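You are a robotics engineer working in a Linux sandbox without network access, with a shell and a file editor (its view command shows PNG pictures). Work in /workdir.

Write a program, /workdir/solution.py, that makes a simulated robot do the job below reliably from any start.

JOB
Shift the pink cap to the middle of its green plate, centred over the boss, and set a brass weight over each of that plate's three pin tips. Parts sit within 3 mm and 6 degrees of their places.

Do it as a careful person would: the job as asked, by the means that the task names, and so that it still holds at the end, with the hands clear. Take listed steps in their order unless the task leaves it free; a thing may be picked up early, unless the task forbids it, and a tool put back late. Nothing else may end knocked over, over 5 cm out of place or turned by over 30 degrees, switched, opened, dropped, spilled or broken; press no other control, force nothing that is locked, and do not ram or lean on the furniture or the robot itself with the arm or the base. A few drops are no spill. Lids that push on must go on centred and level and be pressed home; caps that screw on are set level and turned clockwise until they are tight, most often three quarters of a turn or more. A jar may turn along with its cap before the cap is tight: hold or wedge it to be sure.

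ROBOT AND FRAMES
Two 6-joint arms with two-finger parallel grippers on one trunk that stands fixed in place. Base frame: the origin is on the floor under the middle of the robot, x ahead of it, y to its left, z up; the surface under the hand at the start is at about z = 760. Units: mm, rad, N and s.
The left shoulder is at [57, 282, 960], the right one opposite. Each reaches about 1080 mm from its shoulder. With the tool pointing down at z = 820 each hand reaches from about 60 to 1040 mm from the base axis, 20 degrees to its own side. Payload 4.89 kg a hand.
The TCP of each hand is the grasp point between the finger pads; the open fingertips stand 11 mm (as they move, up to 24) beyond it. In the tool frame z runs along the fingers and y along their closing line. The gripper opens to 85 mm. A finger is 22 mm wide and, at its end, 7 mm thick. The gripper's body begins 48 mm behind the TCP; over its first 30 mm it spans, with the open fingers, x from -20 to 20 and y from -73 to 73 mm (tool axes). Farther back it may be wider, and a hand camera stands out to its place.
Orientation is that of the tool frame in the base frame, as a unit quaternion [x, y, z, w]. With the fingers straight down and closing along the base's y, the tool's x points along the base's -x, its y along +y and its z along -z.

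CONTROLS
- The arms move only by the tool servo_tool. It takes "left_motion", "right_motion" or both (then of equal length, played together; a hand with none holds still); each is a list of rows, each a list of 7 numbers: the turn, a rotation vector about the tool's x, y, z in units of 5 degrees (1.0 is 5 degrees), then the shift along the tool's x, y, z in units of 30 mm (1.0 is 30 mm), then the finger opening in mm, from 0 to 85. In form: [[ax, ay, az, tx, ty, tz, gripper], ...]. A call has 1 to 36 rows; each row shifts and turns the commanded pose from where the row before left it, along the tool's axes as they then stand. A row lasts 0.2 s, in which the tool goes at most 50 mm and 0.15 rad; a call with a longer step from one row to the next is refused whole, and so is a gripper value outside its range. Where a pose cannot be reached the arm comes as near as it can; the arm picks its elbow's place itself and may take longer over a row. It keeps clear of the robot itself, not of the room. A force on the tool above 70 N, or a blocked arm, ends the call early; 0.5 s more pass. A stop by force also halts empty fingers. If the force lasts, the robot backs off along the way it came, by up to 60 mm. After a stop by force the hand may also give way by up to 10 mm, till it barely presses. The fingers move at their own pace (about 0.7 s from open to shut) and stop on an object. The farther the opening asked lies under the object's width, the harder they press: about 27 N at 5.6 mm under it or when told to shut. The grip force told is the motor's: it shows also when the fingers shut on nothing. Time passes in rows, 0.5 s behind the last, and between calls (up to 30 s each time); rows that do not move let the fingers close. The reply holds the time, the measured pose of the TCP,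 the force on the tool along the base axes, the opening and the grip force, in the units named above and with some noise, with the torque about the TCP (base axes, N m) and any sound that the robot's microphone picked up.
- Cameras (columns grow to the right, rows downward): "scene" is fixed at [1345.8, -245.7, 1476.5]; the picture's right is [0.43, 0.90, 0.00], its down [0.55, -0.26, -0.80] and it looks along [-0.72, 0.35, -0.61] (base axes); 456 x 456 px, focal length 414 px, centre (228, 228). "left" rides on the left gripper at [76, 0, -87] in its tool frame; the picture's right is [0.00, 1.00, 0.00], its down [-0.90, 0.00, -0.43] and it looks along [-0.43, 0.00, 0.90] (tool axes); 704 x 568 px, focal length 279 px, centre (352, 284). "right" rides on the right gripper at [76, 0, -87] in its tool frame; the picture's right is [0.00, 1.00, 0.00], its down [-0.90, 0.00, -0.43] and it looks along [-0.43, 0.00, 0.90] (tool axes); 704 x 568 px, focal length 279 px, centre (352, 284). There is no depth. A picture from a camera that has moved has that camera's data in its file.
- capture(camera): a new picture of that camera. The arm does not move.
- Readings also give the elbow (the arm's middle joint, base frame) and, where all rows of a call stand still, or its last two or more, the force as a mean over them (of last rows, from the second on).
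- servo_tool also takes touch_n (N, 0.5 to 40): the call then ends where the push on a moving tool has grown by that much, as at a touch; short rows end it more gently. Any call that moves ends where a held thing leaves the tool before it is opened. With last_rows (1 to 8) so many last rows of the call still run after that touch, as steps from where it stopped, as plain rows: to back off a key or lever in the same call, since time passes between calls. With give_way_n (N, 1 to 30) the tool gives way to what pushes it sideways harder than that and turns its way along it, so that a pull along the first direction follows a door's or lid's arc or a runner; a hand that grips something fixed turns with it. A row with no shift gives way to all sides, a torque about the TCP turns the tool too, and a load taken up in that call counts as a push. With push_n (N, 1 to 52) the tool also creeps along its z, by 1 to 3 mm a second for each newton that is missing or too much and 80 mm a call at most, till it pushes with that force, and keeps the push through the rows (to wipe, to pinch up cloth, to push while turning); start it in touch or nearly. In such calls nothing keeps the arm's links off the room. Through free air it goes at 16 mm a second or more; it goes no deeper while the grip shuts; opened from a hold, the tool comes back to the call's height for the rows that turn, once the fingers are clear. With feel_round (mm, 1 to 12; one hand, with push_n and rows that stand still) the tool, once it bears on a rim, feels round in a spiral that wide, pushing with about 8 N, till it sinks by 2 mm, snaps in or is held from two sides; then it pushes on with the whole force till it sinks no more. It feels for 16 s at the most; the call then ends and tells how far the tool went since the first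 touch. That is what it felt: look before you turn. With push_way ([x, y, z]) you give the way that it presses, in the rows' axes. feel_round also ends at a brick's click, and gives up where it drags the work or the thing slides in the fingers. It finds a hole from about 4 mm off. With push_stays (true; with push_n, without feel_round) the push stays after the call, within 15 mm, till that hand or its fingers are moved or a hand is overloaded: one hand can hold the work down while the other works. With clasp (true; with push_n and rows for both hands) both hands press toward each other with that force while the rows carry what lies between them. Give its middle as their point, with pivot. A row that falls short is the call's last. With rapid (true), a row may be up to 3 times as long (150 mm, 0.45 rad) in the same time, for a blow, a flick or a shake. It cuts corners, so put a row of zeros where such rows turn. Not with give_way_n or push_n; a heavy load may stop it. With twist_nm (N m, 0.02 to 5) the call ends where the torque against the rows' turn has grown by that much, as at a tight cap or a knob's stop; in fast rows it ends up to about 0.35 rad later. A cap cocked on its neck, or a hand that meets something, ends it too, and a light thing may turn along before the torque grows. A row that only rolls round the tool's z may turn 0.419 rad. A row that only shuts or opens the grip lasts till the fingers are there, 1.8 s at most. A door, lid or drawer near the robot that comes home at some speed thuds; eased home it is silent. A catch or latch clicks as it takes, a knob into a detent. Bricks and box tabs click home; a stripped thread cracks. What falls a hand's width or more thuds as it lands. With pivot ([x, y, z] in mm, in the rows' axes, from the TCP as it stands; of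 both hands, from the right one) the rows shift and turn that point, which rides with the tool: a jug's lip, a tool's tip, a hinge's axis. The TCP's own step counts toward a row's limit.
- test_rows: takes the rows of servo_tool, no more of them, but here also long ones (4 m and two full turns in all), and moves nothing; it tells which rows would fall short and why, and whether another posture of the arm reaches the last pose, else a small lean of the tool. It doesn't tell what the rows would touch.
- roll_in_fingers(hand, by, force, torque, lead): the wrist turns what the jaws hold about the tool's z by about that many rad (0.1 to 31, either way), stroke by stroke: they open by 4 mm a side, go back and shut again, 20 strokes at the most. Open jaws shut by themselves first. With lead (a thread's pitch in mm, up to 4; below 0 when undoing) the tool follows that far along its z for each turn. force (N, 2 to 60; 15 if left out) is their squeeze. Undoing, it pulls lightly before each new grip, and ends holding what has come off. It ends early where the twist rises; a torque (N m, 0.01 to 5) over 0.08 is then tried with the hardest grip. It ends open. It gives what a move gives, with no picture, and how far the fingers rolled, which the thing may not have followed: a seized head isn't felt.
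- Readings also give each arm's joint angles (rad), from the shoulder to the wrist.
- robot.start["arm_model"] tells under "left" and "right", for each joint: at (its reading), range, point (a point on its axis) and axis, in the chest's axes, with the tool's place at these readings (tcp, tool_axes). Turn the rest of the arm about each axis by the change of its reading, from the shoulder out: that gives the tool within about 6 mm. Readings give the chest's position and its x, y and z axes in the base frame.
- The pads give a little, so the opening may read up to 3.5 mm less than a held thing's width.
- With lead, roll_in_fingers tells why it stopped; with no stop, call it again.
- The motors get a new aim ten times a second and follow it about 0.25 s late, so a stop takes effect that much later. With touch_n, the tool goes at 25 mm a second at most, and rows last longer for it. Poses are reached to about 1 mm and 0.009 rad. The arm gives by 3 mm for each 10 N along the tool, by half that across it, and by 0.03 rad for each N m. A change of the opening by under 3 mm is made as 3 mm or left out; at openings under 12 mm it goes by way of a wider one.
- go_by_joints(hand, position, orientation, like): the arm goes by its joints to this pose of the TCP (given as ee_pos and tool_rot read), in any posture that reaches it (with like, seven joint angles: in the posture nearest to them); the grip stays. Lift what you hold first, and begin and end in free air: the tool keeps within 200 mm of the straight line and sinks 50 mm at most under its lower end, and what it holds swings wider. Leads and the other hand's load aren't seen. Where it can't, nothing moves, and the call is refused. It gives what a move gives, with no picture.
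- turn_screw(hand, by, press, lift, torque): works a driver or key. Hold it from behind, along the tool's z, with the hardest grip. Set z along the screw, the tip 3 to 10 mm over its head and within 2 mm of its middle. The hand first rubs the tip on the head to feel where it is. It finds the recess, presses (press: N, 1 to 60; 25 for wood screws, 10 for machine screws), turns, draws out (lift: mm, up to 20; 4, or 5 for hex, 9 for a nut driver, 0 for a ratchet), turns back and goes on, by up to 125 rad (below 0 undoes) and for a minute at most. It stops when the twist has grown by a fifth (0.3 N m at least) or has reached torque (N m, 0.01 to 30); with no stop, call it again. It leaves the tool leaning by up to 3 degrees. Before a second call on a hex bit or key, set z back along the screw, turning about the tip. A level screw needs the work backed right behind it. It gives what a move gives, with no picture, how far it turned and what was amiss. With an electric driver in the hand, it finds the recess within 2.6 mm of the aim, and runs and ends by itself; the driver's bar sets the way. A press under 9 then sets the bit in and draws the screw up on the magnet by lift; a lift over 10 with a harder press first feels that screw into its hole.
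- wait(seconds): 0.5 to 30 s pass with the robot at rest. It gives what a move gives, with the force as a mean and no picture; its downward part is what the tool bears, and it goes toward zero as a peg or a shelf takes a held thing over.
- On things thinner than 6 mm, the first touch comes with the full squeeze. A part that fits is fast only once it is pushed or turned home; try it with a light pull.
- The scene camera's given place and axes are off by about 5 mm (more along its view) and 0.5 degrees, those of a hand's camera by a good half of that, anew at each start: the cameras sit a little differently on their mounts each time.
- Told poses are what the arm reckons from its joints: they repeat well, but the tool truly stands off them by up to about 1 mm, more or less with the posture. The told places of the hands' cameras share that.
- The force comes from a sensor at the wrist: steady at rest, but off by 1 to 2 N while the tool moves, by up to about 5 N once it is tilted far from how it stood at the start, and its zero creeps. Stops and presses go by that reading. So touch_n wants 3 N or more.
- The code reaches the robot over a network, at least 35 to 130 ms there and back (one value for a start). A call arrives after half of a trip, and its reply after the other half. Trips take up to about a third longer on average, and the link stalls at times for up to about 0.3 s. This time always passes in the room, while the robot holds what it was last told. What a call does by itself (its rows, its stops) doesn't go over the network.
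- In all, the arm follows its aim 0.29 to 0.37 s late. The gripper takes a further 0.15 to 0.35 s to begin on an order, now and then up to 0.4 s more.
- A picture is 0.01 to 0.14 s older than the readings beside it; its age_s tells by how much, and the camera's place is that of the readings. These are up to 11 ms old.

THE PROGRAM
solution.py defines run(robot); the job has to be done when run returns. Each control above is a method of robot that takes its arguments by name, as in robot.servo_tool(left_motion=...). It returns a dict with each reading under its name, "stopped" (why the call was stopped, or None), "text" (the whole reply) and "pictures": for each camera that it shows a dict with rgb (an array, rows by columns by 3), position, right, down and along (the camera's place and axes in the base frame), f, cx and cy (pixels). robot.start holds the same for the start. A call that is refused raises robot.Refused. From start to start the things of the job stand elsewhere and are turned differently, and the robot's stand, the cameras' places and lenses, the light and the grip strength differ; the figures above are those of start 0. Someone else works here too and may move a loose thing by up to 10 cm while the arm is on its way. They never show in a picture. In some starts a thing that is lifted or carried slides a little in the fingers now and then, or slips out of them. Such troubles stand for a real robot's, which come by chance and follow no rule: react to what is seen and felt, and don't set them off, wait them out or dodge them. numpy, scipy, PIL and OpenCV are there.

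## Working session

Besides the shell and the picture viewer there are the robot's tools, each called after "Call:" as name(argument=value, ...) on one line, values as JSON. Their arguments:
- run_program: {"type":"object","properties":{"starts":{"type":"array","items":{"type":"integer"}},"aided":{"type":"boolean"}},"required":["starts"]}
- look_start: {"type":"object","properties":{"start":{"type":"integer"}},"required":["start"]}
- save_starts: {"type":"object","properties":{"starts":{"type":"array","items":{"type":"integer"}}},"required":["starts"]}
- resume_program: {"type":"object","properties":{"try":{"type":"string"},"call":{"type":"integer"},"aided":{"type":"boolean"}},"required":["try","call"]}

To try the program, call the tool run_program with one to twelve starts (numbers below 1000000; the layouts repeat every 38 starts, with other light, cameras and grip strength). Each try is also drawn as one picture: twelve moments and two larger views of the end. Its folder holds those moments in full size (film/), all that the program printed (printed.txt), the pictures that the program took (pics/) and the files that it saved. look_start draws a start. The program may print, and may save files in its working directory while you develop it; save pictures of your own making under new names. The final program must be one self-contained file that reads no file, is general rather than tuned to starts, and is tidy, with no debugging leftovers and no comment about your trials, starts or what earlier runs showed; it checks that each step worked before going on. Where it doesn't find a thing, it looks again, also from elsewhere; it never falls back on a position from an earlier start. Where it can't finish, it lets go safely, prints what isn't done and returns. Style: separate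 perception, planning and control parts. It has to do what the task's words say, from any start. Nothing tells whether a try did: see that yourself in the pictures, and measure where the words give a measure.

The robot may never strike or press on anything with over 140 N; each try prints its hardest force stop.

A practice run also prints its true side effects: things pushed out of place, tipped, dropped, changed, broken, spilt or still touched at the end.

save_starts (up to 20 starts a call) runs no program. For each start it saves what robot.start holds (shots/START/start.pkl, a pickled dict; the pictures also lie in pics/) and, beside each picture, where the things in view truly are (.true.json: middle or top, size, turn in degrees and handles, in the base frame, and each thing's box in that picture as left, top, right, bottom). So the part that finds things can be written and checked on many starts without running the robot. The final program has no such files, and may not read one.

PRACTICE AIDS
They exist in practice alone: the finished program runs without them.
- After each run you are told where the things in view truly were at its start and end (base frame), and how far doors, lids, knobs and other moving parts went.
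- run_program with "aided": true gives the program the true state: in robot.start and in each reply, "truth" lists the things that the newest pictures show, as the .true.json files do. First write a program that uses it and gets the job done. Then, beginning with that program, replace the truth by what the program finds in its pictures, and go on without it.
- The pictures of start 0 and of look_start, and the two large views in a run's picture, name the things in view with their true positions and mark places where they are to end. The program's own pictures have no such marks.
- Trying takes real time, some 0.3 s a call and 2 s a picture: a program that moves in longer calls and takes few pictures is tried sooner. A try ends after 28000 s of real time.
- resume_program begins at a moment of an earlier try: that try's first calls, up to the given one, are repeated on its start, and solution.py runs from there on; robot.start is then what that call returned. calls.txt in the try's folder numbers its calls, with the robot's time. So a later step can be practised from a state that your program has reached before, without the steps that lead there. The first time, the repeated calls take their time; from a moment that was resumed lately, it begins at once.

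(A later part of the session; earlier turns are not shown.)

View /workdir/runs/002_start1/pics/000_scene.png

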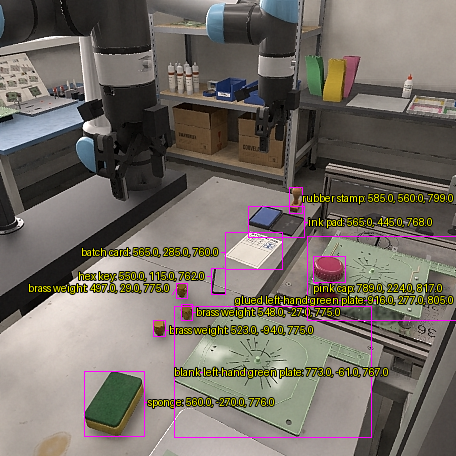

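View /workdir/runs/002_start1/pics/000_left.png

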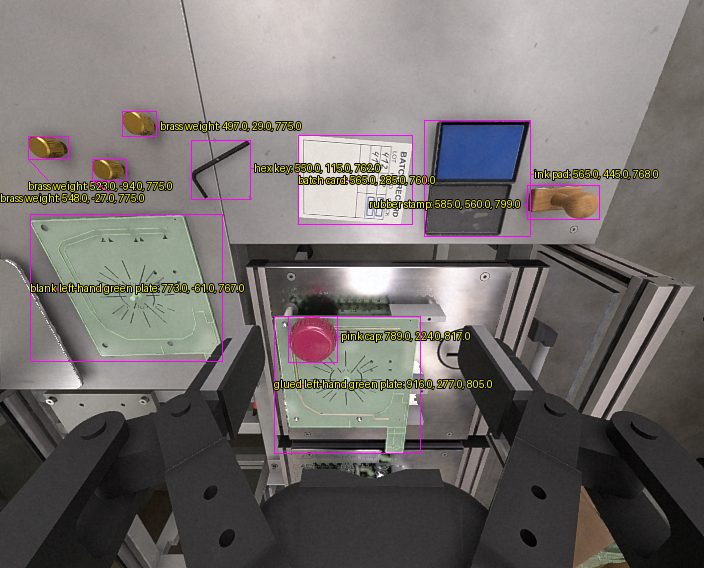

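```bash
cd /workdir; cat > tools_list.py <<'E'
import json,glob,pickle,sys
for s in sorted(int(p.split('/')[1]) for p in glob.glob('shots/*')):
    d=pickle.load(open(f'shots/{s}/start.pkl','rb'))
    seen={}
    for c in ('scene','left','right'):
        for t in json.load(open(f'shots/{s}/pics/000_{c}.true.json'))['things']:
            seen[(t['name'],tuple(t['centre']))]=t
    print(s,'L',d['left_ee_pos'],'R',d['right_ee_pos'],'scene',d['pictures']['scene']['position'], [d['pictures'][c]['f'] for c in ('scene','left','right')])
    for k,t in seen.items():
        if any(w in k[0] for w in('cap','weight','plate','hex')):
            print('    ',{a:b for a,b in t.items() if a!='box'})
E
python3 tools_list.py | cut -c1-250 | head -170
python3 -c "
import pickle,cv2
d=pickle.load(open('shots/1/start.pkl','rb'))
im=d['pictures']['left']['rgb'][240:480,230:490]
cv2.imwrite('/tmp/a.png',cv2.resize(im[...,::-1],None,fx=4,fy=4,interpolation=cv2.INTER_CUBIC))
d=pickle.load(open('shots/0/start.pkl','rb'))
im=d['pictures']['scene']['rgb'][240:456,240:456]
cv2.imwrite('/tmp/b.png',cv2.resize(im[...,::-1],None,fx=4,fy=4,interpolation=cv2.INTER_CUBIC))
"
```

```text
0 L [590.9, 273.5, 1058.3] R [691.3, -284.9, 1037.1] scene [1345.8 -245.7 1476.5] [413.6, 278.9, 278.9]
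     {'name': 'pink cap', 'centre': [881.0, 155.0, 817.0], 'size': [73.0, 72.0, 26.0], 'yaw': -122.0, 'tilt': 1, 'foot_top_z': [803.0, 830.0]}
     {'name': 'brass weight', 'centre': [495.0, -73.0, 775.0], 'size': [24.0, 24.0, 30.0], 'yaw': 57.0, 'tilt': 0, 'foot_top_z': [760.0, 790.0]}
     {'name': 'brass weight', 'centre': [646.0, -151.0, 775.0], 'size': [24.0, 24.0, 30.0], 'yaw': -170.0, 'tilt': 0, 'foot_top_z': [760.0, 790.0]}
     {'name': 'brass weight', 'centre': [559.0, 4.0, 775.0], 'size': [24.0, 24.0, 30.0], 'yaw': 143.0, 'tilt': 0, 'foot_top_z': [760.0, 790.0]}
     {'name': 'blank left-hand green plate', 'centre': [873.0, -111.0, 767.0], 'size': [223.0, 323.0, 15.0], 'yaw': -88.0, 'tilt': 0, 'foot_top_z': [760.0, 775.0]}
     {'name': 'hex key', 'centre': [650.0, 65.0, 762.0], 'size': [95.0, 36.0, 5.0], 'yaw': -65.0, 'tilt': 0, 'foot_top_z': [760.0, 765.0], 'handles': [[632.0, 67.0, 762.0]]}
1 L [600.6, 287.8, 1077.0] R [548.2, -117.9, 1134.9] scene [ 942.4 -554.6 1407.8] [398.2, 278.9, 278.9]
     {'name': 'pink cap', 'centre': [789.0, 224.0, 817.0], 'size': [73.0, 72.0, 26.0], 'yaw': -162.0, 'tilt': 0, 'foot_top_z': [804.0, 830.0]}
     {'name': 'brass weight', 'centre': [523.0, -94.0, 775.0], 'size': [24.0, 24.0, 30.0], 'yaw': -66.0, 'tilt': 0, 'foot_top_z': [760.0, 790.0]}
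     {'name': 'brass weight', 'centre': [497.0, 29.0, 775.0], 'size': [24.0, 24.0, 30.0], 'yaw': -144.0, 'tilt': 0, 'foot_top_z': [760.0, 790.0]}
     {'name': 'brass weight', 'centre': [548.0, -27.0, 775.0], 'size': [24.0, 24.0, 30.0], 'yaw': -146.0, 'tilt': 0, 'foot_top_z': [760.0, 790.0]}
     {'name': 'hex key', 'centre': [550.0, 115.0, 762.0], 'size': [95.0, 36.0, 5.0], 'yaw': -65.0, 'tilt': 0, 'foot_top_z': [760.0, 765.0], 'handles': [[532.0, 117.0, 762.0]]}
     {'name': 'glued left-hand green plate', 'centre': [916.0, 277.0, 805.0], 'size': [223.0, 323.0, 15.0], 'yaw': -90.0, 'tilt': 0, 'foot_top_z': [798.0, 813.0]}
     {'name': 'blank left-hand green plate', 'centre': [773.0, -61.0, 767.0], 'size': [223.0, 323.0, 15.0], 'yaw': -88.0, 'tilt': 0, 'foot_top_z': [760.0, 775.0]}
2 L [531.0, 178.8, 1045.7] R [613.7, -342.1, 1040.7] scene [ 970.   362.8 1688.9] [473.7, 278.9, 278.9]
     {'name': 'pink cap', 'centre': [872.0, 162.0, 817.0], 'size': [73.0, 72.0, 26.0], 'yaw': -11.0, 'tilt': 1, 'foot_top_z': [803.0, 831.0]}
     {'name': 'brass weight', 'centre': [632.0, -104.0, 775.0], 'size': [24.0, 24.0, 30.0], 'yaw': 151.0, 'tilt': 0, 'foot_top_z': [760.0, 790.0]}
     {'name': 'brass weight', 'centre': [573.0, -212.0, 775.0], 'size': [24.0, 24.0, 30.0], 'yaw': -113.0, 'tilt': 0, 'foot_top_z': [760.0, 790.0]}
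     {'name': 'brass weight', 'centre': [653.0, -205.0, 775.0], 'size': [24.0, 24.0, 30.0], 'yaw': -23.0, 'tilt': 0, 'foot_top_z': [760.0, 790.0]}
     {'name': 'hex key', 'centre': [650.0, 15.0, 762.0], 'size': [95.0, 36.0, 5.0], 'yaw': -65.0, 'tilt': 0, 'foot_top_z': [760.0, 765.0], 'handles': [[632.0, 17.0, 762.0]]}
     {'name': 'blank left-hand green plate', 'centre': [873.0, -161.0, 767.0], 'size': [223.0, 323.0, 15.0], 'yaw': -88.0, 'tilt': 0, 'foot_top_z': [760.0, 775.0]}
3 L [583.4, 261.2, 1111.9] R [533.5, -170.7, 1127.8] scene [1151.6   35.9 1660.6] [482.6, 278.9, 278.9]
     {'name': 'pink cap', 'centre': [828.0, 228.0, 817.0], 'size': [73.0, 72.0, 26.0], 'yaw': -92.0, 'tilt': 1, 'foot_top_z': [803.0, 830.0]}
     {'name': 'brass weight', 'centre': [568.0, -80.0, 775.0], 'size': [24.0, 24.0, 30.0], 'yaw': 177.0, 'tilt': 0, 'foot_top_z': [760.0, 790.0]}
     {'name': 'brass weight', 'centre': [566.0, -16.0, 775.0], 'size': [24.0, 24.0, 30.0], 'yaw': 122.0, 'tilt': 0, 'foot_top_z': [760.0, 790.0]}
     {'name': 'brass weight', 'centre': [559.0, -127.0, 775.0], 'size': [24.0, 24.0, 30.0], 'yaw': -115.0, 'tilt': 0, 'foot_top_z': [760.0, 790.0]}
     {'name': 'hex key', 'centre': [600.0, 115.0, 762.0], 'size': [95.0, 36.0, 5.0], 'yaw': -65.0, 'tilt': 0, 'foot_top_z': [760.0, 765.0], 'handles': [[582.0, 117.0, 762.0]]}
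4 L [624.8, 326.8, 1031.7] R [585.9, -191.0, 1126.5] scene [ 822.1  581.5 1624.9] [424.0, 278.9, 278.9]
     {'name': 'pink cap', 'centre': [921.0, 164.0, 817.0], 'size': [73.0, 72.0, 26.0], 'yaw': 55.0, 'tilt': 2, 'foot_top_z': [802.0, 831.0]}
     {'name': 'brass weight', 'centre': [690.0, -122.0, 775.0], 'size': [24.0, 24.0, 30.0], 'yaw': -71.0, 'tilt': 0, 'foot_top_z': [760.0, 790.0]}
     {'name': 'brass weight', 'centre': [634.0, -124.0, 775.0], 'size': [24.0, 24.0, 30.0], 'yaw': -59.0, 'tilt': 0, 'foot_top_z': [760.0, 790.0]}
     {'name': 'brass weight', 'centre': [584.0, -67.0, 775.0], 'size': [24.0, 24.0, 30.0], 'yaw': -69.0, 'tilt': 0, 'foot_top_z': [760.0, 790.0]}
     {'name': 'hex key', 'centre': [700.0, -35.0, 762.0], 'size': [95.0, 36.0, 5.0], 'yaw': -65.0, 'tilt': 0, 'foot_top_z': [760.0, 765.0], 'handles': [[682.0, -33.0, 762.0]]}
5 L [581.2, 125.9, 1046.7] R [584.2, -395.5, 1078.7] scene [1345.    34.8 1440.9] [521.7, 278.9, 278.9]
     {'name': 'pink cap', 'centre': [821.0, 133.0, 817.0], 'size': [73.0, 72.0, 26.0], 'yaw': 167.0, 'tilt': 2, 'foot_top_z': [802.0, 831.0]}
     {'name': 'brass weight', 'centre': [570.0, -230.0, 775.0], 'size': [24.0, 24.0, 30.0], 'yaw': 162.0, 'tilt': 0, 'foot_top_z': [760.0, 790.0]}
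     {'name': 'brass weight', 'centre': [453.0, -263.0, 775.0], 'size': [24.0, 24.0, 30.0], 'yaw': -114.0, 'tilt': 0, 'foot_top_z': [760.0, 790.0]}
     {'name': 'brass weight', 'centre': [527.0, -278.0, 775.0], 'size': [24.0, 24.0, 30.0], 'yaw': -121.0, 'tilt': 0, 'foot_top_z': [760.0, 790.0]}
     {'name': 'hex key', 'centre': [600.0, -35.0, 762.0], 'size': [95.0, 36.0, 5.0], 'yaw': -65.0, 'tilt': 0, 'foot_top_z': [760.0, 765.0], 'handles': [[582.0, -33.0, 762.0]]}
     {'name': 'blank left-hand green plate', 'centre': [823.0, -211.0, 767.0], 'size': [223.0, 323.0, 15.0], 'yaw': -88.0, 'tilt': 0, 'foot_top_z': [760.0, 775.0]}
     {'name': 'glued left-hand green plate', 'centre': [967.0, 126.0, 805.0], 'size': [223.0, 323.0, 15.0], 'yaw': -90.0, 'tilt': 0, 'foot_top_z': [798.0, 813.0]}
6 L [555.0, 78.6, 1082.2] R [634.2, -379.7, 1139.4] scene [1221.5 -167.6 1533.3] [454.4, 278.9, 278.9]
     {'name': 'pink cap', 'centre': [778.0, 48.0, 817.0], 'size': [73.0, 72.0, 26.0], 'yaw': 55.0, 'tilt': 1, 'foot_top_z': [803.0, 831.0]}
     {'name': 'brass weight', 'centre': [558.0, -188.0, 775.0], 'size': [24.0, 24.0, 30.0], 'yaw': -96.0, 'tilt': 0, 'foot_top_z': [760.0, 790.0]}
     {'name': 'brass weight', 'centre': [505.0, -236.0, 775.0], 'size': [24.0, 24.0, 30.0], 'yaw': -147.0, 'tilt': 0, 'foot_top_z': [760.0, 790.0]}
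     {'name': 'brass weight', 'centre': [443.0, -244.0, 775.0], 'size': [24.0, 24.0, 30.0], 'yaw': -154.0, 'tilt': 0, 'foot_top_z': [760.0, 790.0]}
     {'name': 'hex key', 'centre': [550.0, -85.0, 762.0], 'size': [95.0, 36.0, 5.0], 'yaw': -65.0, 'tilt': 0, 'foot_top_z': [760.0, 765.0], 'handles': [[532.0, -83.0, 762.0]]}
     {'name': 'blank left-hand green plate', 'centre': [773.0, -261.0, 767.0], 'size': [223.0, 323.0, 15.0], 'yaw': -88.0, 'tilt': 0, 'foot_top_z': [760.0, 775.0]}
     {'name': 'glued left-hand green plate', 'centre': [916.0, 77.0, 805.0], 'size': [223.0, 323.0, 15.0], 'yaw': -90.0, 'tilt': 0, 'foot_top_z': [798.0, 813.0]}
7 L [542.6, 142.5, 1137.6] R [560.3, -280.9, 1069.0] scene [1120.    65.7 1616.6] [481.2, 278.9, 278.9]
     {'name': 'pink cap', 'centre': [852.0, 55.0, 816.0], 'size': [73.0, 72.0, 26.0], 'yaw': 148.0, 'tilt': 2, 'foot_top_z': [801.0, 831.0]}
     {'name': 'brass weight', 'centre': [487.0, -134.0, 775.0], 'size': [24.0, 24.0, 30.0], 'yaw': 112.0, 'tilt': 0, 'foot_top_z': [760.0, 790.0]}
     {'name': 'brass weight', 'centre': [665.0, -57.0, 775.0], 'size': [24.0, 24.0, 30.0], 'yaw': 57.0, 'tilt': 0, 'foot_top_z': [760.0, 790.0]}
     {'name': 'brass weight', 'centre': [448.0, -241.0, 775.0], 'size': [24.0, 24.0, 30.0], 'yaw': 143.0, 'tilt': 0, 'foot_top_z': [760.0, 790.0]}
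     {'name': 'blank left-hand green plate', 'centre': [773.0, -211.0, 767.0], 'size': [223.0, 323.0, 15.0], 'yaw': -88.0, 'tilt': 0, 'foot_top_z': [760.0, 775.0]}
     {'name': 'hex key', 'centre': [550.0, -35.0, 762.0], 'size': [95.0, 36.0, 5.0], 'yaw': -65.0, 'tilt': 0, 'foot_top_z': [760.0, 765.0], 'handles': [[532.0, -33.0, 762.0]]}
8 L [548.2, 117.3, 1062.8] R [573.9, -448.2, 1032.5] scene [1312.5 -222.3 1562.2] [433.3, 278.9, 278.9]
     {'name': 'pink cap', 'centre': [861.0, 49.0, 816.0], 'size': [73.0, 72.0, 26.0], 'yaw': -171.0, 'tilt': 2, 'foot_top_z': [802.0, 830.0]}
     {'name': 'brass weight', 'centre': [546.0, -261.0, 775.0], 'size': [24.0, 24.0, 30.0], 'yaw': 123.0, 'tilt': 0, 'foot_top_z': [760.0, 790.0]}
     {'name': 'brass weight', 'centre': [630.0, -387.0, 775.0], 'size': [24.0, 24.0, 30.0], 'yaw': 83.0, 'tilt': 0, 'foot_top_z': [760.0, 790.0]}
     {'name': 'brass weight', 'centre': [666.0, -284.0, 775.0], 'size': [24.0, 24.0, 30.0], 'yaw': 53.0, 'tilt': 0, 'foot_top_z': [760.0, 790.0]}
     {'name': 'hex key', 'centre': [650.0, -85.0, 762.0], 'size': [95.0, 36.0, 5.0], 'yaw': -65.0, 'tilt': 0, 'foot_top_z': [760.0, 765.0], 'handles': [[632.0, -83.0, 762.0]]}
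     {'name': 'blank left-hand green plate', 'centre': [873.0, -261.0, 767.0], 'size': [223.0, 323.0, 15.0], 'yaw': -88.0, 'tilt': 0, 'foot_top_z': [760.0, 775.0]}
9 L [515.0, 220.9, 1039.8] R [508.7, -235.6, 1039.4] scene [1061.9  400.4 1548.5] [524.9, 278.9, 278.9]
     {'name': 'pink cap', 'centre': [783.0, 151.0, 817.0], 'size': [73.0, 72.0, 26.0], 'yaw': 152.0, 'tilt': 3, 'foot_top_z': [801.0, 832.0]}
     {'name': 'brass weight', 'centre': [549.0, -195.0, 775.0], 'size': [24.0, 24.0, 30.0], 'yaw': -47.0, 'tilt': 0, 'foot_top_z': [760.0, 790.0]}
     {'name': 'brass weight', 'centre': [540.0, -108.0, 775.0], 'size': [24.0, 24.0, 30.0], 'yaw': 149.0, 'tilt': 0, 'foot_top_z': [760.0, 790.0]}
     {'name': 'brass weight', 'centre': [430.0, -72.0, 775.0], 'size': [24.0, 24.0, 30.0], 'yaw': 168.0, 'tilt': 0, 'foot_top_z': [760.0, 790.0]}
     {'name': 'hex key', 'centre': [550.0, 15.0, 762.0], 'size': [95.0, 36.0, 5.0], 'yaw': -65.0, 'tilt': 0, 'foot_top_z': [760.0, 765.0], 'handles': [[532.0, 17.0, 762.0]]}
     {'name': 'blank left-hand green plate', 'centre': [773.0, -161.0, 767.0], 'size': [223.0, 323.0, 15.0], 'yaw': -88.0, 'tilt': 0, 'foot_top_z': [760.0, 775.0]}
     {'name': 'glued left-hand green plate', 'centre': [917.0, 176.0, 805.0], 'size': [223.0, 323.0, 15.0], 'yaw': -90.0, 'tilt': 0, 'foot_top_z': [798.0, 813.0]}
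10 L [601.5, 314.1, 1077.1] R [583.4, -168.3, 1048.4] scene [1223.6    2.3 1632.3] [476.6, 278.9, 278.9]
     {'name': 'pink cap', 'centre': [756.0, 255.0, 772.0], 'size': [73.0, 72.0, 26.0], 'yaw': -13.0, 'tilt': 166, 'foot_top_z': [749.0, 795.0]}
     {'name': 'brass weight', 'centre': [546.0, 88.0, 775.0], 'size': [24.0, 24.0, 30.0], 'yaw': -53.0, 'tilt': 0, 'foot_top_z': [760.0, 790.0]}
     {'name': 'brass weight', 'centre': [605.0, -65.0, 775.0], 'size': [24.0, 24.0, 30.0], 'yaw': 46.0, 'tilt': 0, 'foot_top_z': [760.0, 790.0]}
     {'name': 'brass weight', 'centre': [669.0, -13.0, 775.0], 'size': [24.0, 24.0, 30.0], 'yaw': -71.0, 'tilt': 0, 'foot_top_z': [760.0, 790.0]}
     {'name': 'hex key', 'centre': [650.0, 115.0, 762.0], 'size': [95.0, 36.0, 5.0], 'yaw': -65.0, 'tilt': 0, 'foot_top_z': [760.0, 765.0], 'handles': [[632.0, 117.0, 762.0]]}
     {'name': 'blank left-hand green plate', 'centre': [873.0, -61.0, 767.0], 'size': [223.0, 323.0, 15.0], 'yaw': -88.0, 'tilt': 0, 'foot_top_z': [760.0, 775.0]}
11 L [502.2, 248.9, 1138.8] R [596.0, -204.6, 1115.9] scene [1298.9  156.9 1378.2] [538.1, 278.9, 278.9]
     {'name': 'pink cap', 'centre': [873.0, 129.0, 816.0], 'size': [73.0, 72.0, 26.0], 'yaw': 22.0, 'tilt': 1, 'foot_top_z': [802.0, 829.0]}
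     {'name': 'brass weight', 'centre': [527.0, -229.0, 775.0], 'size': [24.0, 24.0, 30.0], 'yaw': -92.0, 'tilt': 0, 'foot_top_z': [760.0, 790.0]}
     {'name': 'brass weight', 'centre': [426.0, -33.0, 775.0], 'size': [24.0, 24.0, 30.0], 'yaw': 69.0, 'tilt': 0, 'foot_top_z': [760.0, 790.0]}
     {'name': 'brass weight', 'centre': [553.0, -132.0, 775.0], 'size': [24.0, 24.0, 30.0], 'yaw': 48.0, 'tilt': 0, 'foot_top_z': [760.0, 790.0]}
     {'name': 'blank left-hand green plate', 'centre': [773.0, -161.0, 767.0], 'size': [223.0, 323.0, 15.0], 'yaw': -88.0, 'tilt': 0, 'foot_top_z': [760.0, 775.0]}
     {'name': 'hex key', 'centre': [550.0, 15.0, 762.0], 'size': [95.0, 36.0, 5.0], 'yaw': -65.0, 'tilt': 0, 'foot_top_z': [760.0, 765.0], 'handles': [[532.0, 17.0, 762.0]]}
12 L [600.4, 198.3, 1048.5] R [499.3, -252.9, 1095.2] scene [1386.8  238.8 1836.1] [626.4, 278.9, 278.9]
     {'name': 'pink cap', 'centre': [797.0, 122.0, 817.0], 'size': [73.0, 72.0, 26.0], 'yaw': -67.0, 'tilt': 3, 'foot_top_z': [802.0, 832.0]}
     {'name': 'brass weight', 'centre': [539.0, -205.0, 775.0], 'size': [24.0, 24.0, 30.0], 'yaw': -14.0, 'tilt': 0, 'foot_top_z': [760.0, 790.0]}
     {'name': 'brass weight', 'centre': [395.0, -29.0, 775.0], 'size': [24.0, 24.0, 30.0], 'yaw': 66.0, 'tilt': 0, 'foot_top_z': [760.0, 790.0]}
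     {'name': 'brass weight', 'centre': [376.0, -137.0, 775.0], 'size': [24.0, 24.0, 30.0], 'yaw': 16.0, 'tilt': 0, 'foot_top_z': [760.0, 790.0]}
     {'name': 'hex key', 'centre': [550.0, 15.0, 762.0], 'size': [95.0, 36.0, 5.0], 'yaw': -65.0, 'tilt': 0, 'foot_top_z': [760.0, 765.0], 'handles': [[532.0, 17.0, 762.0]]}
     {'name': 'glued left-hand green plate', 'centre': [917.0, 176.0, 805.0], 'size': [223.0, 323.0, 15.0], 'yaw': -90.0, 'tilt': 0, 'foot_top_z': [798.0, 813.0]}
     {'name': 'blank left-hand green plate', 'centre': [773.0, -161.0, 767.0], 'size': [223.0, 323.0, 15.0], 'yaw': -88.0, 'tilt': 0, 'foot_top_z': [760.0, 775.0]}
13 L [551.7, 98.4, 1076.1] R [506.7, -317.6, 1106.9] scene [1092.3  417.1 1545.6] [490.5, 278.9, 278.9]
     {'name': 'pink cap', 'centre': [789.0, -37.0, 771.0], 'size': [73.0, 72.0, 26.0], 'yaw': -154.0, 'tilt': 172, 'foot_top_z': [751.0, 791.0]}
     {'name': 'brass weight', 'centre': [646.0, -160.0, 775.0], 'size': [24.0, 24.0, 30.0], 'yaw': 101.0, 'tilt': 0, 'foot_top_z': [760.0, 790.0]}
     {'name': 'brass weight', 'centre': [568.0, -236.0, 775.0], 'size': [24.0, 24.0, 30.0], 'yaw': 153.0, 'tilt': 0, 'foot_top_z': [760.0, 790.0]}
     {'name': 'brass weight', 'centre': [634.0, -266.0, 775.0], 'size': [24.0, 24.0, 30.0], 'yaw': -117.0, 'tilt': 0, 'foot_top_z': [760.0, 790.0]}
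     {'name': 'hex key', 'centre': [650.0, -35.0, 762.0], 'size': [95.0, 36.0, 5.0], 'yaw': -65.0, 'tilt': 0, 'foot_top_z': [760.0, 765.0], 'handles': [[632.0, -33.0, 762.0]]}
14 L [535.4, 166.6, 1100.2] R [574.9, -291.3, 1081.5] scene [ 919.3  453.8 1661.1] [524.9, 278.9, 278.9]
     {'name': 'pink cap', 'centre': [801.0, 71.0, 796.0], 'size': [73.0, 72.0, 26.0], 'yaw': -173.0, 'tilt': 49, 'foot_top_z': [752.0, 840.0]}
     {'name': 'brass weight', 'centre': [447.0, -238.0, 775.0], 'size': [24.0, 24.0, 30.0], 'yaw': 104.0, 'tilt': 0, 'foot_top_z': [760.0, 790.0]}
     {'name': 'brass weight', 'centre': [398.0, -44.0, 775.0], 'size': [24.0, 24.0, 30.0], 'yaw': -153.0, 'tilt': 0, 'foot_top_z': [760.0, 790.0]}
     {'name': 'brass weight', 'centre': [450.0, -45.0, 775.0], 'size': [24.0, 24.0, 30.0], 'yaw': -132.0, 'tilt': 0, 'foot_top_z': [760.0, 790.0]}
     {'name': 'hex key', 'centre': [600.0, 15.0, 762.0], 'size': [95.0, 36.0, 5.0], 'yaw': -65.0, 'tilt': 0, 'foot_top_z': [760.0, 765.0], 'handles': [[582.0, 17.0, 762.0]]}
     {'name': 'blank left-hand green plate', 'centre': [823.0, -161.0, 767.0], 'size': [223.0, 323.0, 15.0], 'yaw': -88.0, 'tilt': 0, 'foot_top_z': [760.0, 775.0]}
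15 L [624.5, 204.1, 1052.6] R [562.8, -332.2, 1066.2] scene [1076.1  448.2 1540.4] [540.5, 278.9, 278.9]
     {'name': 'pink cap', 'centre': [756.0, 116.0, 773.0], 'size': [73.0, 72.0, 26.0], 'yaw': -94.0, 'tilt': 165, 'foot_top_z': [750.0, 795.0]}
     {'name': 'brass weight', 'centre': [534.0, -179.0, 775.0], 'size': [24.0, 24.0, 30.0], 'yaw': 91.0, 'tilt': 0, 'foot_top_z': [760.0, 790.0]}
     {'name': 'brass weight', 'centre': [649.0, -155.0, 775.0], 'size': [24.0, 24.0, 30.0], 'yaw': -146.0, 'tilt': 0, 'foot_top_z': [760.0, 790.0]}
     {'name': 'brass weight', 'centre': [597.0, -196.0, 775.0], 'size': [24.0, 24.0, 30.0], 'yaw': 73.0, 'tilt': 0, 'foot_top_z': [760.0, 790.0]}
     {'name': 'hex key', 'centre': [650.0, -35.0, 762.0], 'size': [95.0, 36.0, 5.0], 'yaw': -65.0, 'tilt': 0, 'foot_top_z': [760.0, 765.0], 'handles': [[632.0, -33.0, 762.0]]}
     {'name': 'blank left-hand green plate', 'centre': [873.0, -211.0, 767.0], 'size': [223.0, 323.0, 15.0], 'yaw': -88.0, 'tilt': 0, 'foot_top_z': [760.0, 775.0]}
     {'name': 'glued left-hand green plate', 'centre': [1017.0, 126.0, 805.0], 'size': [223.0, 323.0, 15.0], 'yaw': -90.0, 'tilt': 0, 'foot_top_z': [798.0, 813.0]}
16 L [510.4, 231.2, 1044.8] R [545.9, -126.3, 1049.3] scene [1271.1  698.2 1822.2] [626.4, 278.9, 278.9]
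     {'name': 'pink cap', 'centre': [861.0, 227.0, 816.0], 'size': [73.0, 72.0, 26.0], 'yaw': 140.0, 'tilt': 2, 'foot_top_z': [802.0, 831.0]}
     {'name': 'brass weight', 'centre': [641.0, -37.0, 775.0], 'size': [24.0, 24.0, 30.0], 'yaw': -132.0, 'tilt': 0, 'foot_top_z': [760.0, 790.0]}
     {'name': 'brass weight', 'centre': [626.0, -97.0, 775.0], 'size': [24.0, 24.0, 30.0], 'yaw': -38.0, 'tilt': 0, 'foot_top_z': [760.0, 790.0]}
     {'name': 'brass weight', 'centre': [586.0, 4.0, 775.0], 'size': [24.0, 24.0, 30.0], 'yaw': 99.0, 'tilt': 0, 'foot_top_z': [760.0, 790.0]}
     {'name': 'hex key', 'centre': [650.0, 115.0, 762.0], 'size': [95.0, 36.0, 5.0], 'yaw': -65.0, 'tilt': 0, 'foot_top_z': [760.0, 765.0], 'handles': [[632.0, 117.0, 762.0]]}
     {'name': 'blank left-hand green plate', 'centre': [873.0, -61.0, 767.0], 'size': [223.0, 323.0, 15.0], 'yaw': -88.0, 'tilt': 0, 'foot_top_z': [760.0, 775.0]}
17 L [574.0, 365.3, 1085.2] R [520.0, -208.4, 1127.0] scene [1081.9  161.3 1638.9] [483.2, 278.9, 278.9]
     {'name': 'pink cap', 'centre': [815.0, 153.0, 817.0], 'size': [73.0, 72.0, 26.0], 'yaw': 162.0, 'tilt': 0, 'foot_top_z': [804.0, 830.0]}
     {'name': 'brass weight', 'centre': [424.0, 18.0, 775.0], 'size': [24.0, 24.0, 30.0], 'yaw': 129.0, 'tilt': 0, 'foot_top_z': [760.0, 790.0]}
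     {'name': 'brass weight', 'centre': [470.0, -95.0, 775.0], 'size': [24.0, 24.0, 30.0], 'yaw': 144.0, 'tilt': 0, 'foot_top_z': [760.0, 790.0]}
     {'name': 'brass weight', 'centre': [528.0, -95.0, 775.0], 'size': [24.0, 24.0, 30.0], 'yaw': 80.0, 'tilt': 0, 'foot_top_z': [760.0, 790.0]}
     {'name': 'blank left-hand green plate', 'centre': [773.0, -111.0, 767.0], 'size': [223.0, 323.0, 15.0], 'yaw': -88.0, 'tilt': 0, 'foot_top_z': [760.0, 775.0]}
     {'name': 'glued left-hand green plate', 'centre': [917.0, 226.0, 805.0], 'size': [223.0, 323.0, 15.0], 'yaw': -90.0, 'tilt': 0, 'foot_top_z': [798.0, 813.0]}
     {'name': 'hex key', 'centre': [550.0, 65.0, 762.0], 'size': [95.0, 36.0, 5.0], 'yaw': -65.0, 'tilt': 0, 'foot_top_z': [760.0, 765.0], 'handles': [[532.0, 67.0, 762.0]]}
18 L [691.0, 334.8, 1054.8] R [530.0, -183.6, 1043.0] scene [1198.4  202.7 1570.3] [513.1, 278.9, 278.9]
     {'name': 'pink cap', 'centre': [818.0, 216.0, 817.0], 'size': [73.0, 72.0, 26.0], 'yaw': -10.0, 'tilt': 1, 'foot_top_z': [803.0, 830.0]}
     {'name': 'brass weight', 'centre': [513.0, -142.0, 775.0], 'size': [24.0, 24.0, 30.0], 'yaw': -23.0, 'tilt': 0, 'foot_top_z': [760.0, 790.0]}
     {'name': 'brass weight', 'centre': [559.0, -174.0, 775.0], 'size': [24.0, 24.0, 30.0], 'yaw': 164.0, 'tilt': 0, 'foot_top_z': [760.0, 790.0]}
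     {'name': 'brass weight', 'centre': [516.0, 2.0, 775.0], 'size': [24.0, 24.0, 30.0], 'yaw': -53.0, 'tilt': 0, 'foot_top_z': [760.0, 790.0]}
     {'name': 'glued left-hand green plate', 'centre': [967.0, 226.0, 805.0], 'size': [223.0, 323.0, 15.0], 'yaw': -90.0, 'tilt': 0, 'foot_top_z': [798.0, 813.0]}
     {'name': 'hex key', 'centre': [600.0, 65.0, 762.0], 'size': [95.0, 36.0, 5.0], 'yaw': -65.0, 'tilt': 0, 'foot_top_z': [760.0, 765.0], 'handles': [[582.0, 67.0, 762.0]]}
     {'name': 'blank left-hand green plate', 'centre': [823.0, -111.0, 767.0], 'size': [223.0, 323.0, 15.0], 'yaw': -88.0, 'tilt': 0, 'foot_top_z': [760.0, 775.0]}
19 L [523.7, 199.4, 1055.9] R [594.7, -283.7, 1072.3] scene [ 778.4 -714.7 1486.3] [389.1, 278.9, 278.9]
     {'name': 'pink cap', 'centre': [823.0, -45.0, 772.0], 'size': [73.0, 72.0, 26.0], 'yaw': 86.0, 'tilt': 170, 'foot_top_z': [752.0, 792.0]}
     {'name': 'brass weight', 'centre': [627.0, -60.0, 775.0], 'size': [24.0, 24.0, 30.0], 'yaw': 96.0, 'tilt': 0, 'foot_top_z': [760.0, 790.0]}
     {'name': 'brass weight', 'centre': [515.0, -242.0, 775.0], 'size': [24.0, 24.0, 30.0], 'yaw': 2.0, 'tilt': 0, 'foot_top_z': [760.0, 790.0]}
     {'name': 'brass weight', 'centre': [407.0, -208.0, 775.0], 'size': [24.0, 24.0, 30.0], 'yaw': -81.0, 'tilt': 0, 'foot_top_z': [760.0, 790.0]}
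     {'name': 'blank left-hand green plate', 'centre': [773.0, -211.0, 767.0], 'size': [223.0, 323.0, 15.0], 'yaw': -88.0, 'tilt': 0, 'foot_top_z': [760.0, 775.0]}
     {'name': 'hex key', 'centre': [550.0, -35.0, 762.0], 'size': [95.0, 36.0, 5.0], 'yaw': -65.0, 'tilt': 0, 'foot_top_z': [760.0, 765.0], 'handles': [[532.0, -33.0, 762.0]]}
     {'name': 'glued left-hand green plate', 'centre': [917.0, 126.0, 805.0], 'size': [223.0, 323.0, 15.0], 'yaw': -90.0, 'tilt': 0, 'foot_top_z': [798.0, 813.0]}
```

View /tmp/a.png

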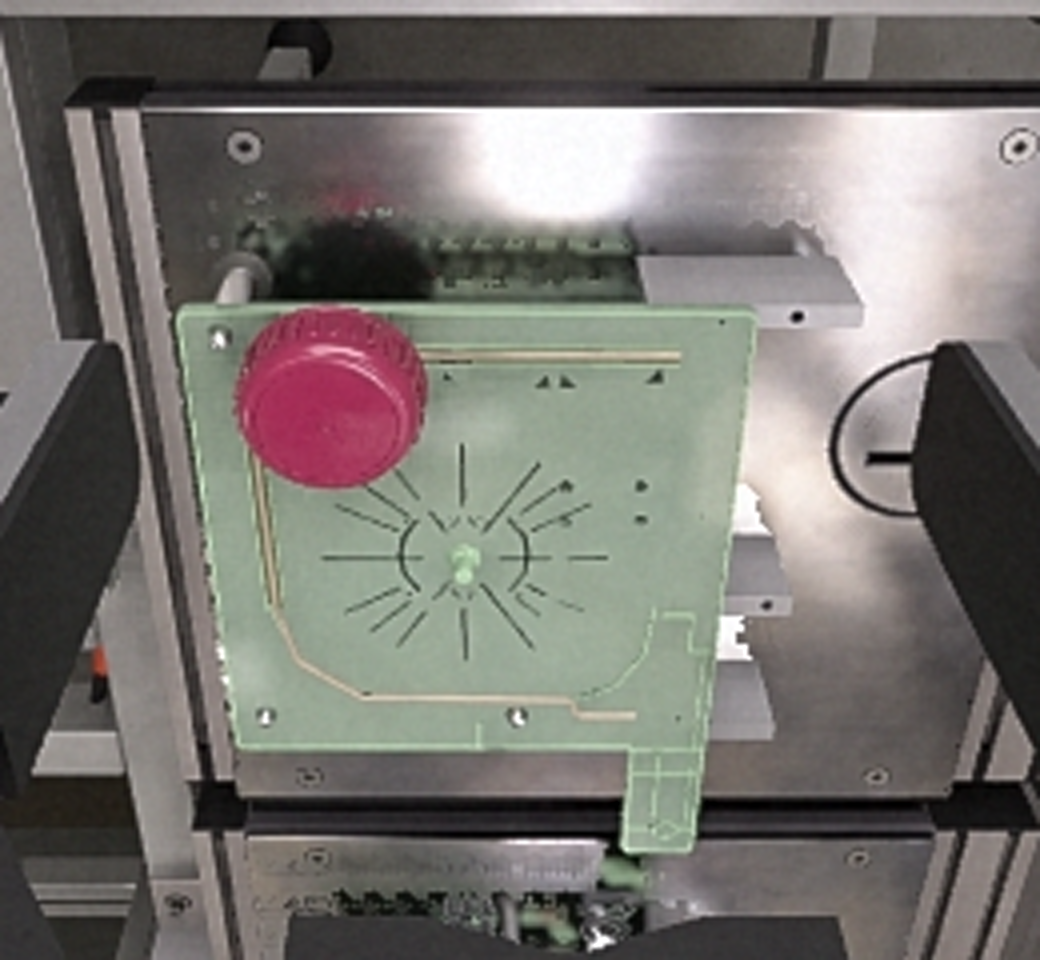

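View /tmp/b.png

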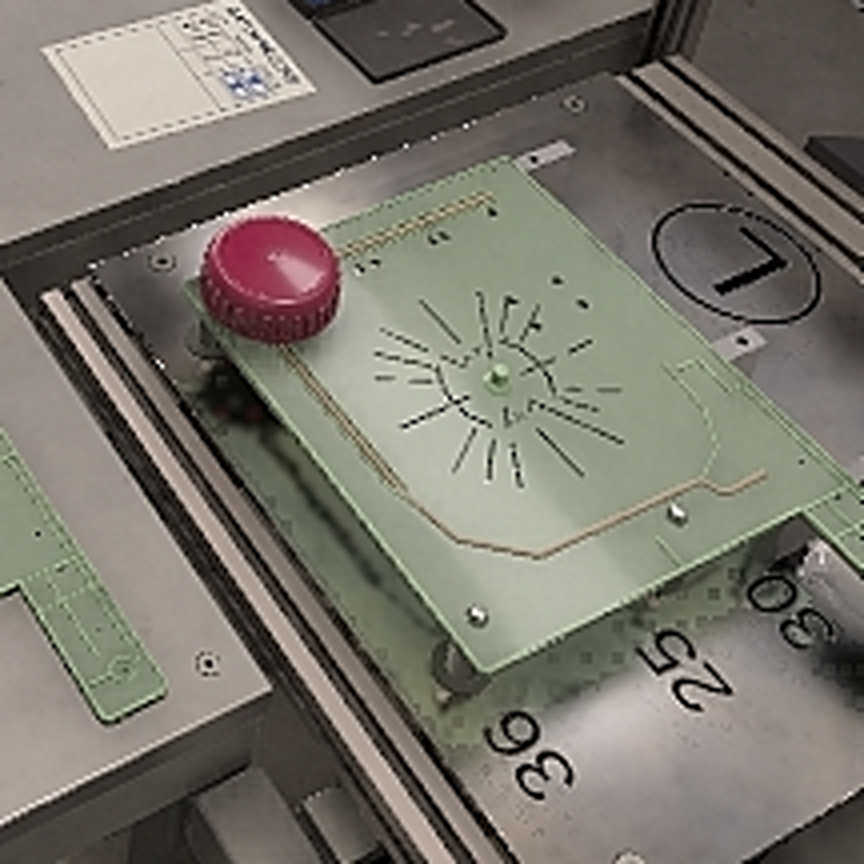

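Call:
save_starts(starts=[20,21,22,23,24,25,26,27,28,29,30,31,32,33,34,35,36,37,38,48])

```text
shots/20: start.pkl, pics/000_scene.true.json, pics/000_right.true.json, pics/000_left.true.json
shots/21: start.pkl, pics/000_scene.true.json, pics/000_right.true.json, pics/000_left.true.json
shots/22: start.pkl, pics/000_scene.true.json, pics/000_right.true.json, pics/000_left.true.json
shots/23: start.pkl, pics/000_scene.true.json, pics/000_right.true.json, pics/000_left.true.json
shots/24: start.pkl, pics/000_scene.true.json, pics/000_right.true.json, pics/000_left.true.json
shots/25: start.pkl, pics/000_scene.true.json, pics/000_right.true.json, pics/000_left.true.json
shots/26: start.pkl, pics/000_scene.true.json, pics/000_right.true.json, pics/000_left.true.json
shots/27: start.pkl, pics/000_scene.true.json, pics/000_right.true.json, pics/000_left.true.json
shots/28: start.pkl, pics/000_scene.true.json, pics/000_right.true.json, pics/000_left.true.json
shots/29: start.pkl, pics/000_scene.true.json, pics/000_right.true.json, pics/000_left.true.json
shots/30: start.pkl, pics/000_scene.true.json, pics/000_right.true.json, pics/000_left.true.json
shots/31: start.pkl, pics/000_scene.true.json, pics/000_right.true.json, pics/000_left.true.json
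shots/32: start.pkl, pics/000_scene.true.json, pics/000_right.true.json, pics/000_left.true.json
shots/33: start.pkl, pics/000_scene.true.json, pics/000_right.true.json, pics/000_left.true.json
shots/34: start.pkl, pics/000_scene.true.json, pics/000_right.true.json, pics/000_left.true.json
shots/35: start.pkl, pics/000_scene.true.json, pics/000_right.true.json, pics/000_left.true.json
shots/36: start.pkl, pics/000_scene.true.json, pics/000_right.true.json, pics/000_left.true.json
shots/37: start.pkl, pics/000_scene.true.json, pics/000_right.true.json, pics/000_left.true.json
shots/38: start.pkl, pics/000_scene.true.json, pics/000_right.true.json, pics/000_left.true.json
shots/48: start.pkl, pics/000_scene.true.json, pics/000_right.true.json, pics/000_left.true.json
```

```bash
cd /workdir; cat > tools_crop.py <<'E'
import pickle,cv2,json,sys,numpy as np
def truth(s):
    seen={}
    for c in ('scene','left','right'):
        for t in json.load(open(f'shots/{s}/pics/000_{c}.true.json'))['things']:
            seen[(t['name'],tuple(t['centre']))]=t
    return list(seen.values())
def proj(p,X):
    d=np.array(X)-p['position']; z=d@p['along']
    return np.array([p['cx']+p['f']*(d@p['right'])/z,p['cy']+p['f']*(d@p['down'])/z])
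if __name__=='__main__':
  rows=[]
  for s in map(int,sys.argv[1:]):
    d=pickle.load(open(f'shots/{s}/start.pkl','rb'))
    cap=[t for t in truth(s) if t['name']=='pink cap'][0]
    r=[]
    for c in ('scene','left','right'):
        p=d['pictures'][c]; u=proj(p,cap['centre'])
        im=cv2.getRectSubPix(p['rgb'],(130,100),tuple(map(float,u)))
        im=cv2.resize(im[...,::-1],None,fx=3,fy=3,interpolation=cv2.INTER_CUBIC)
        cv2.putText(im,f'{s} {c}',(5,20),0,.7,(0,255,255),2)
        r.append(im)
    rows.append(np.hstack(r))
  cv2.imwrite('/tmp/a.png',np.vstack(rows))
E
python3 tools_crop.py 10 13 14 15 19
```

```text
(no output)
```

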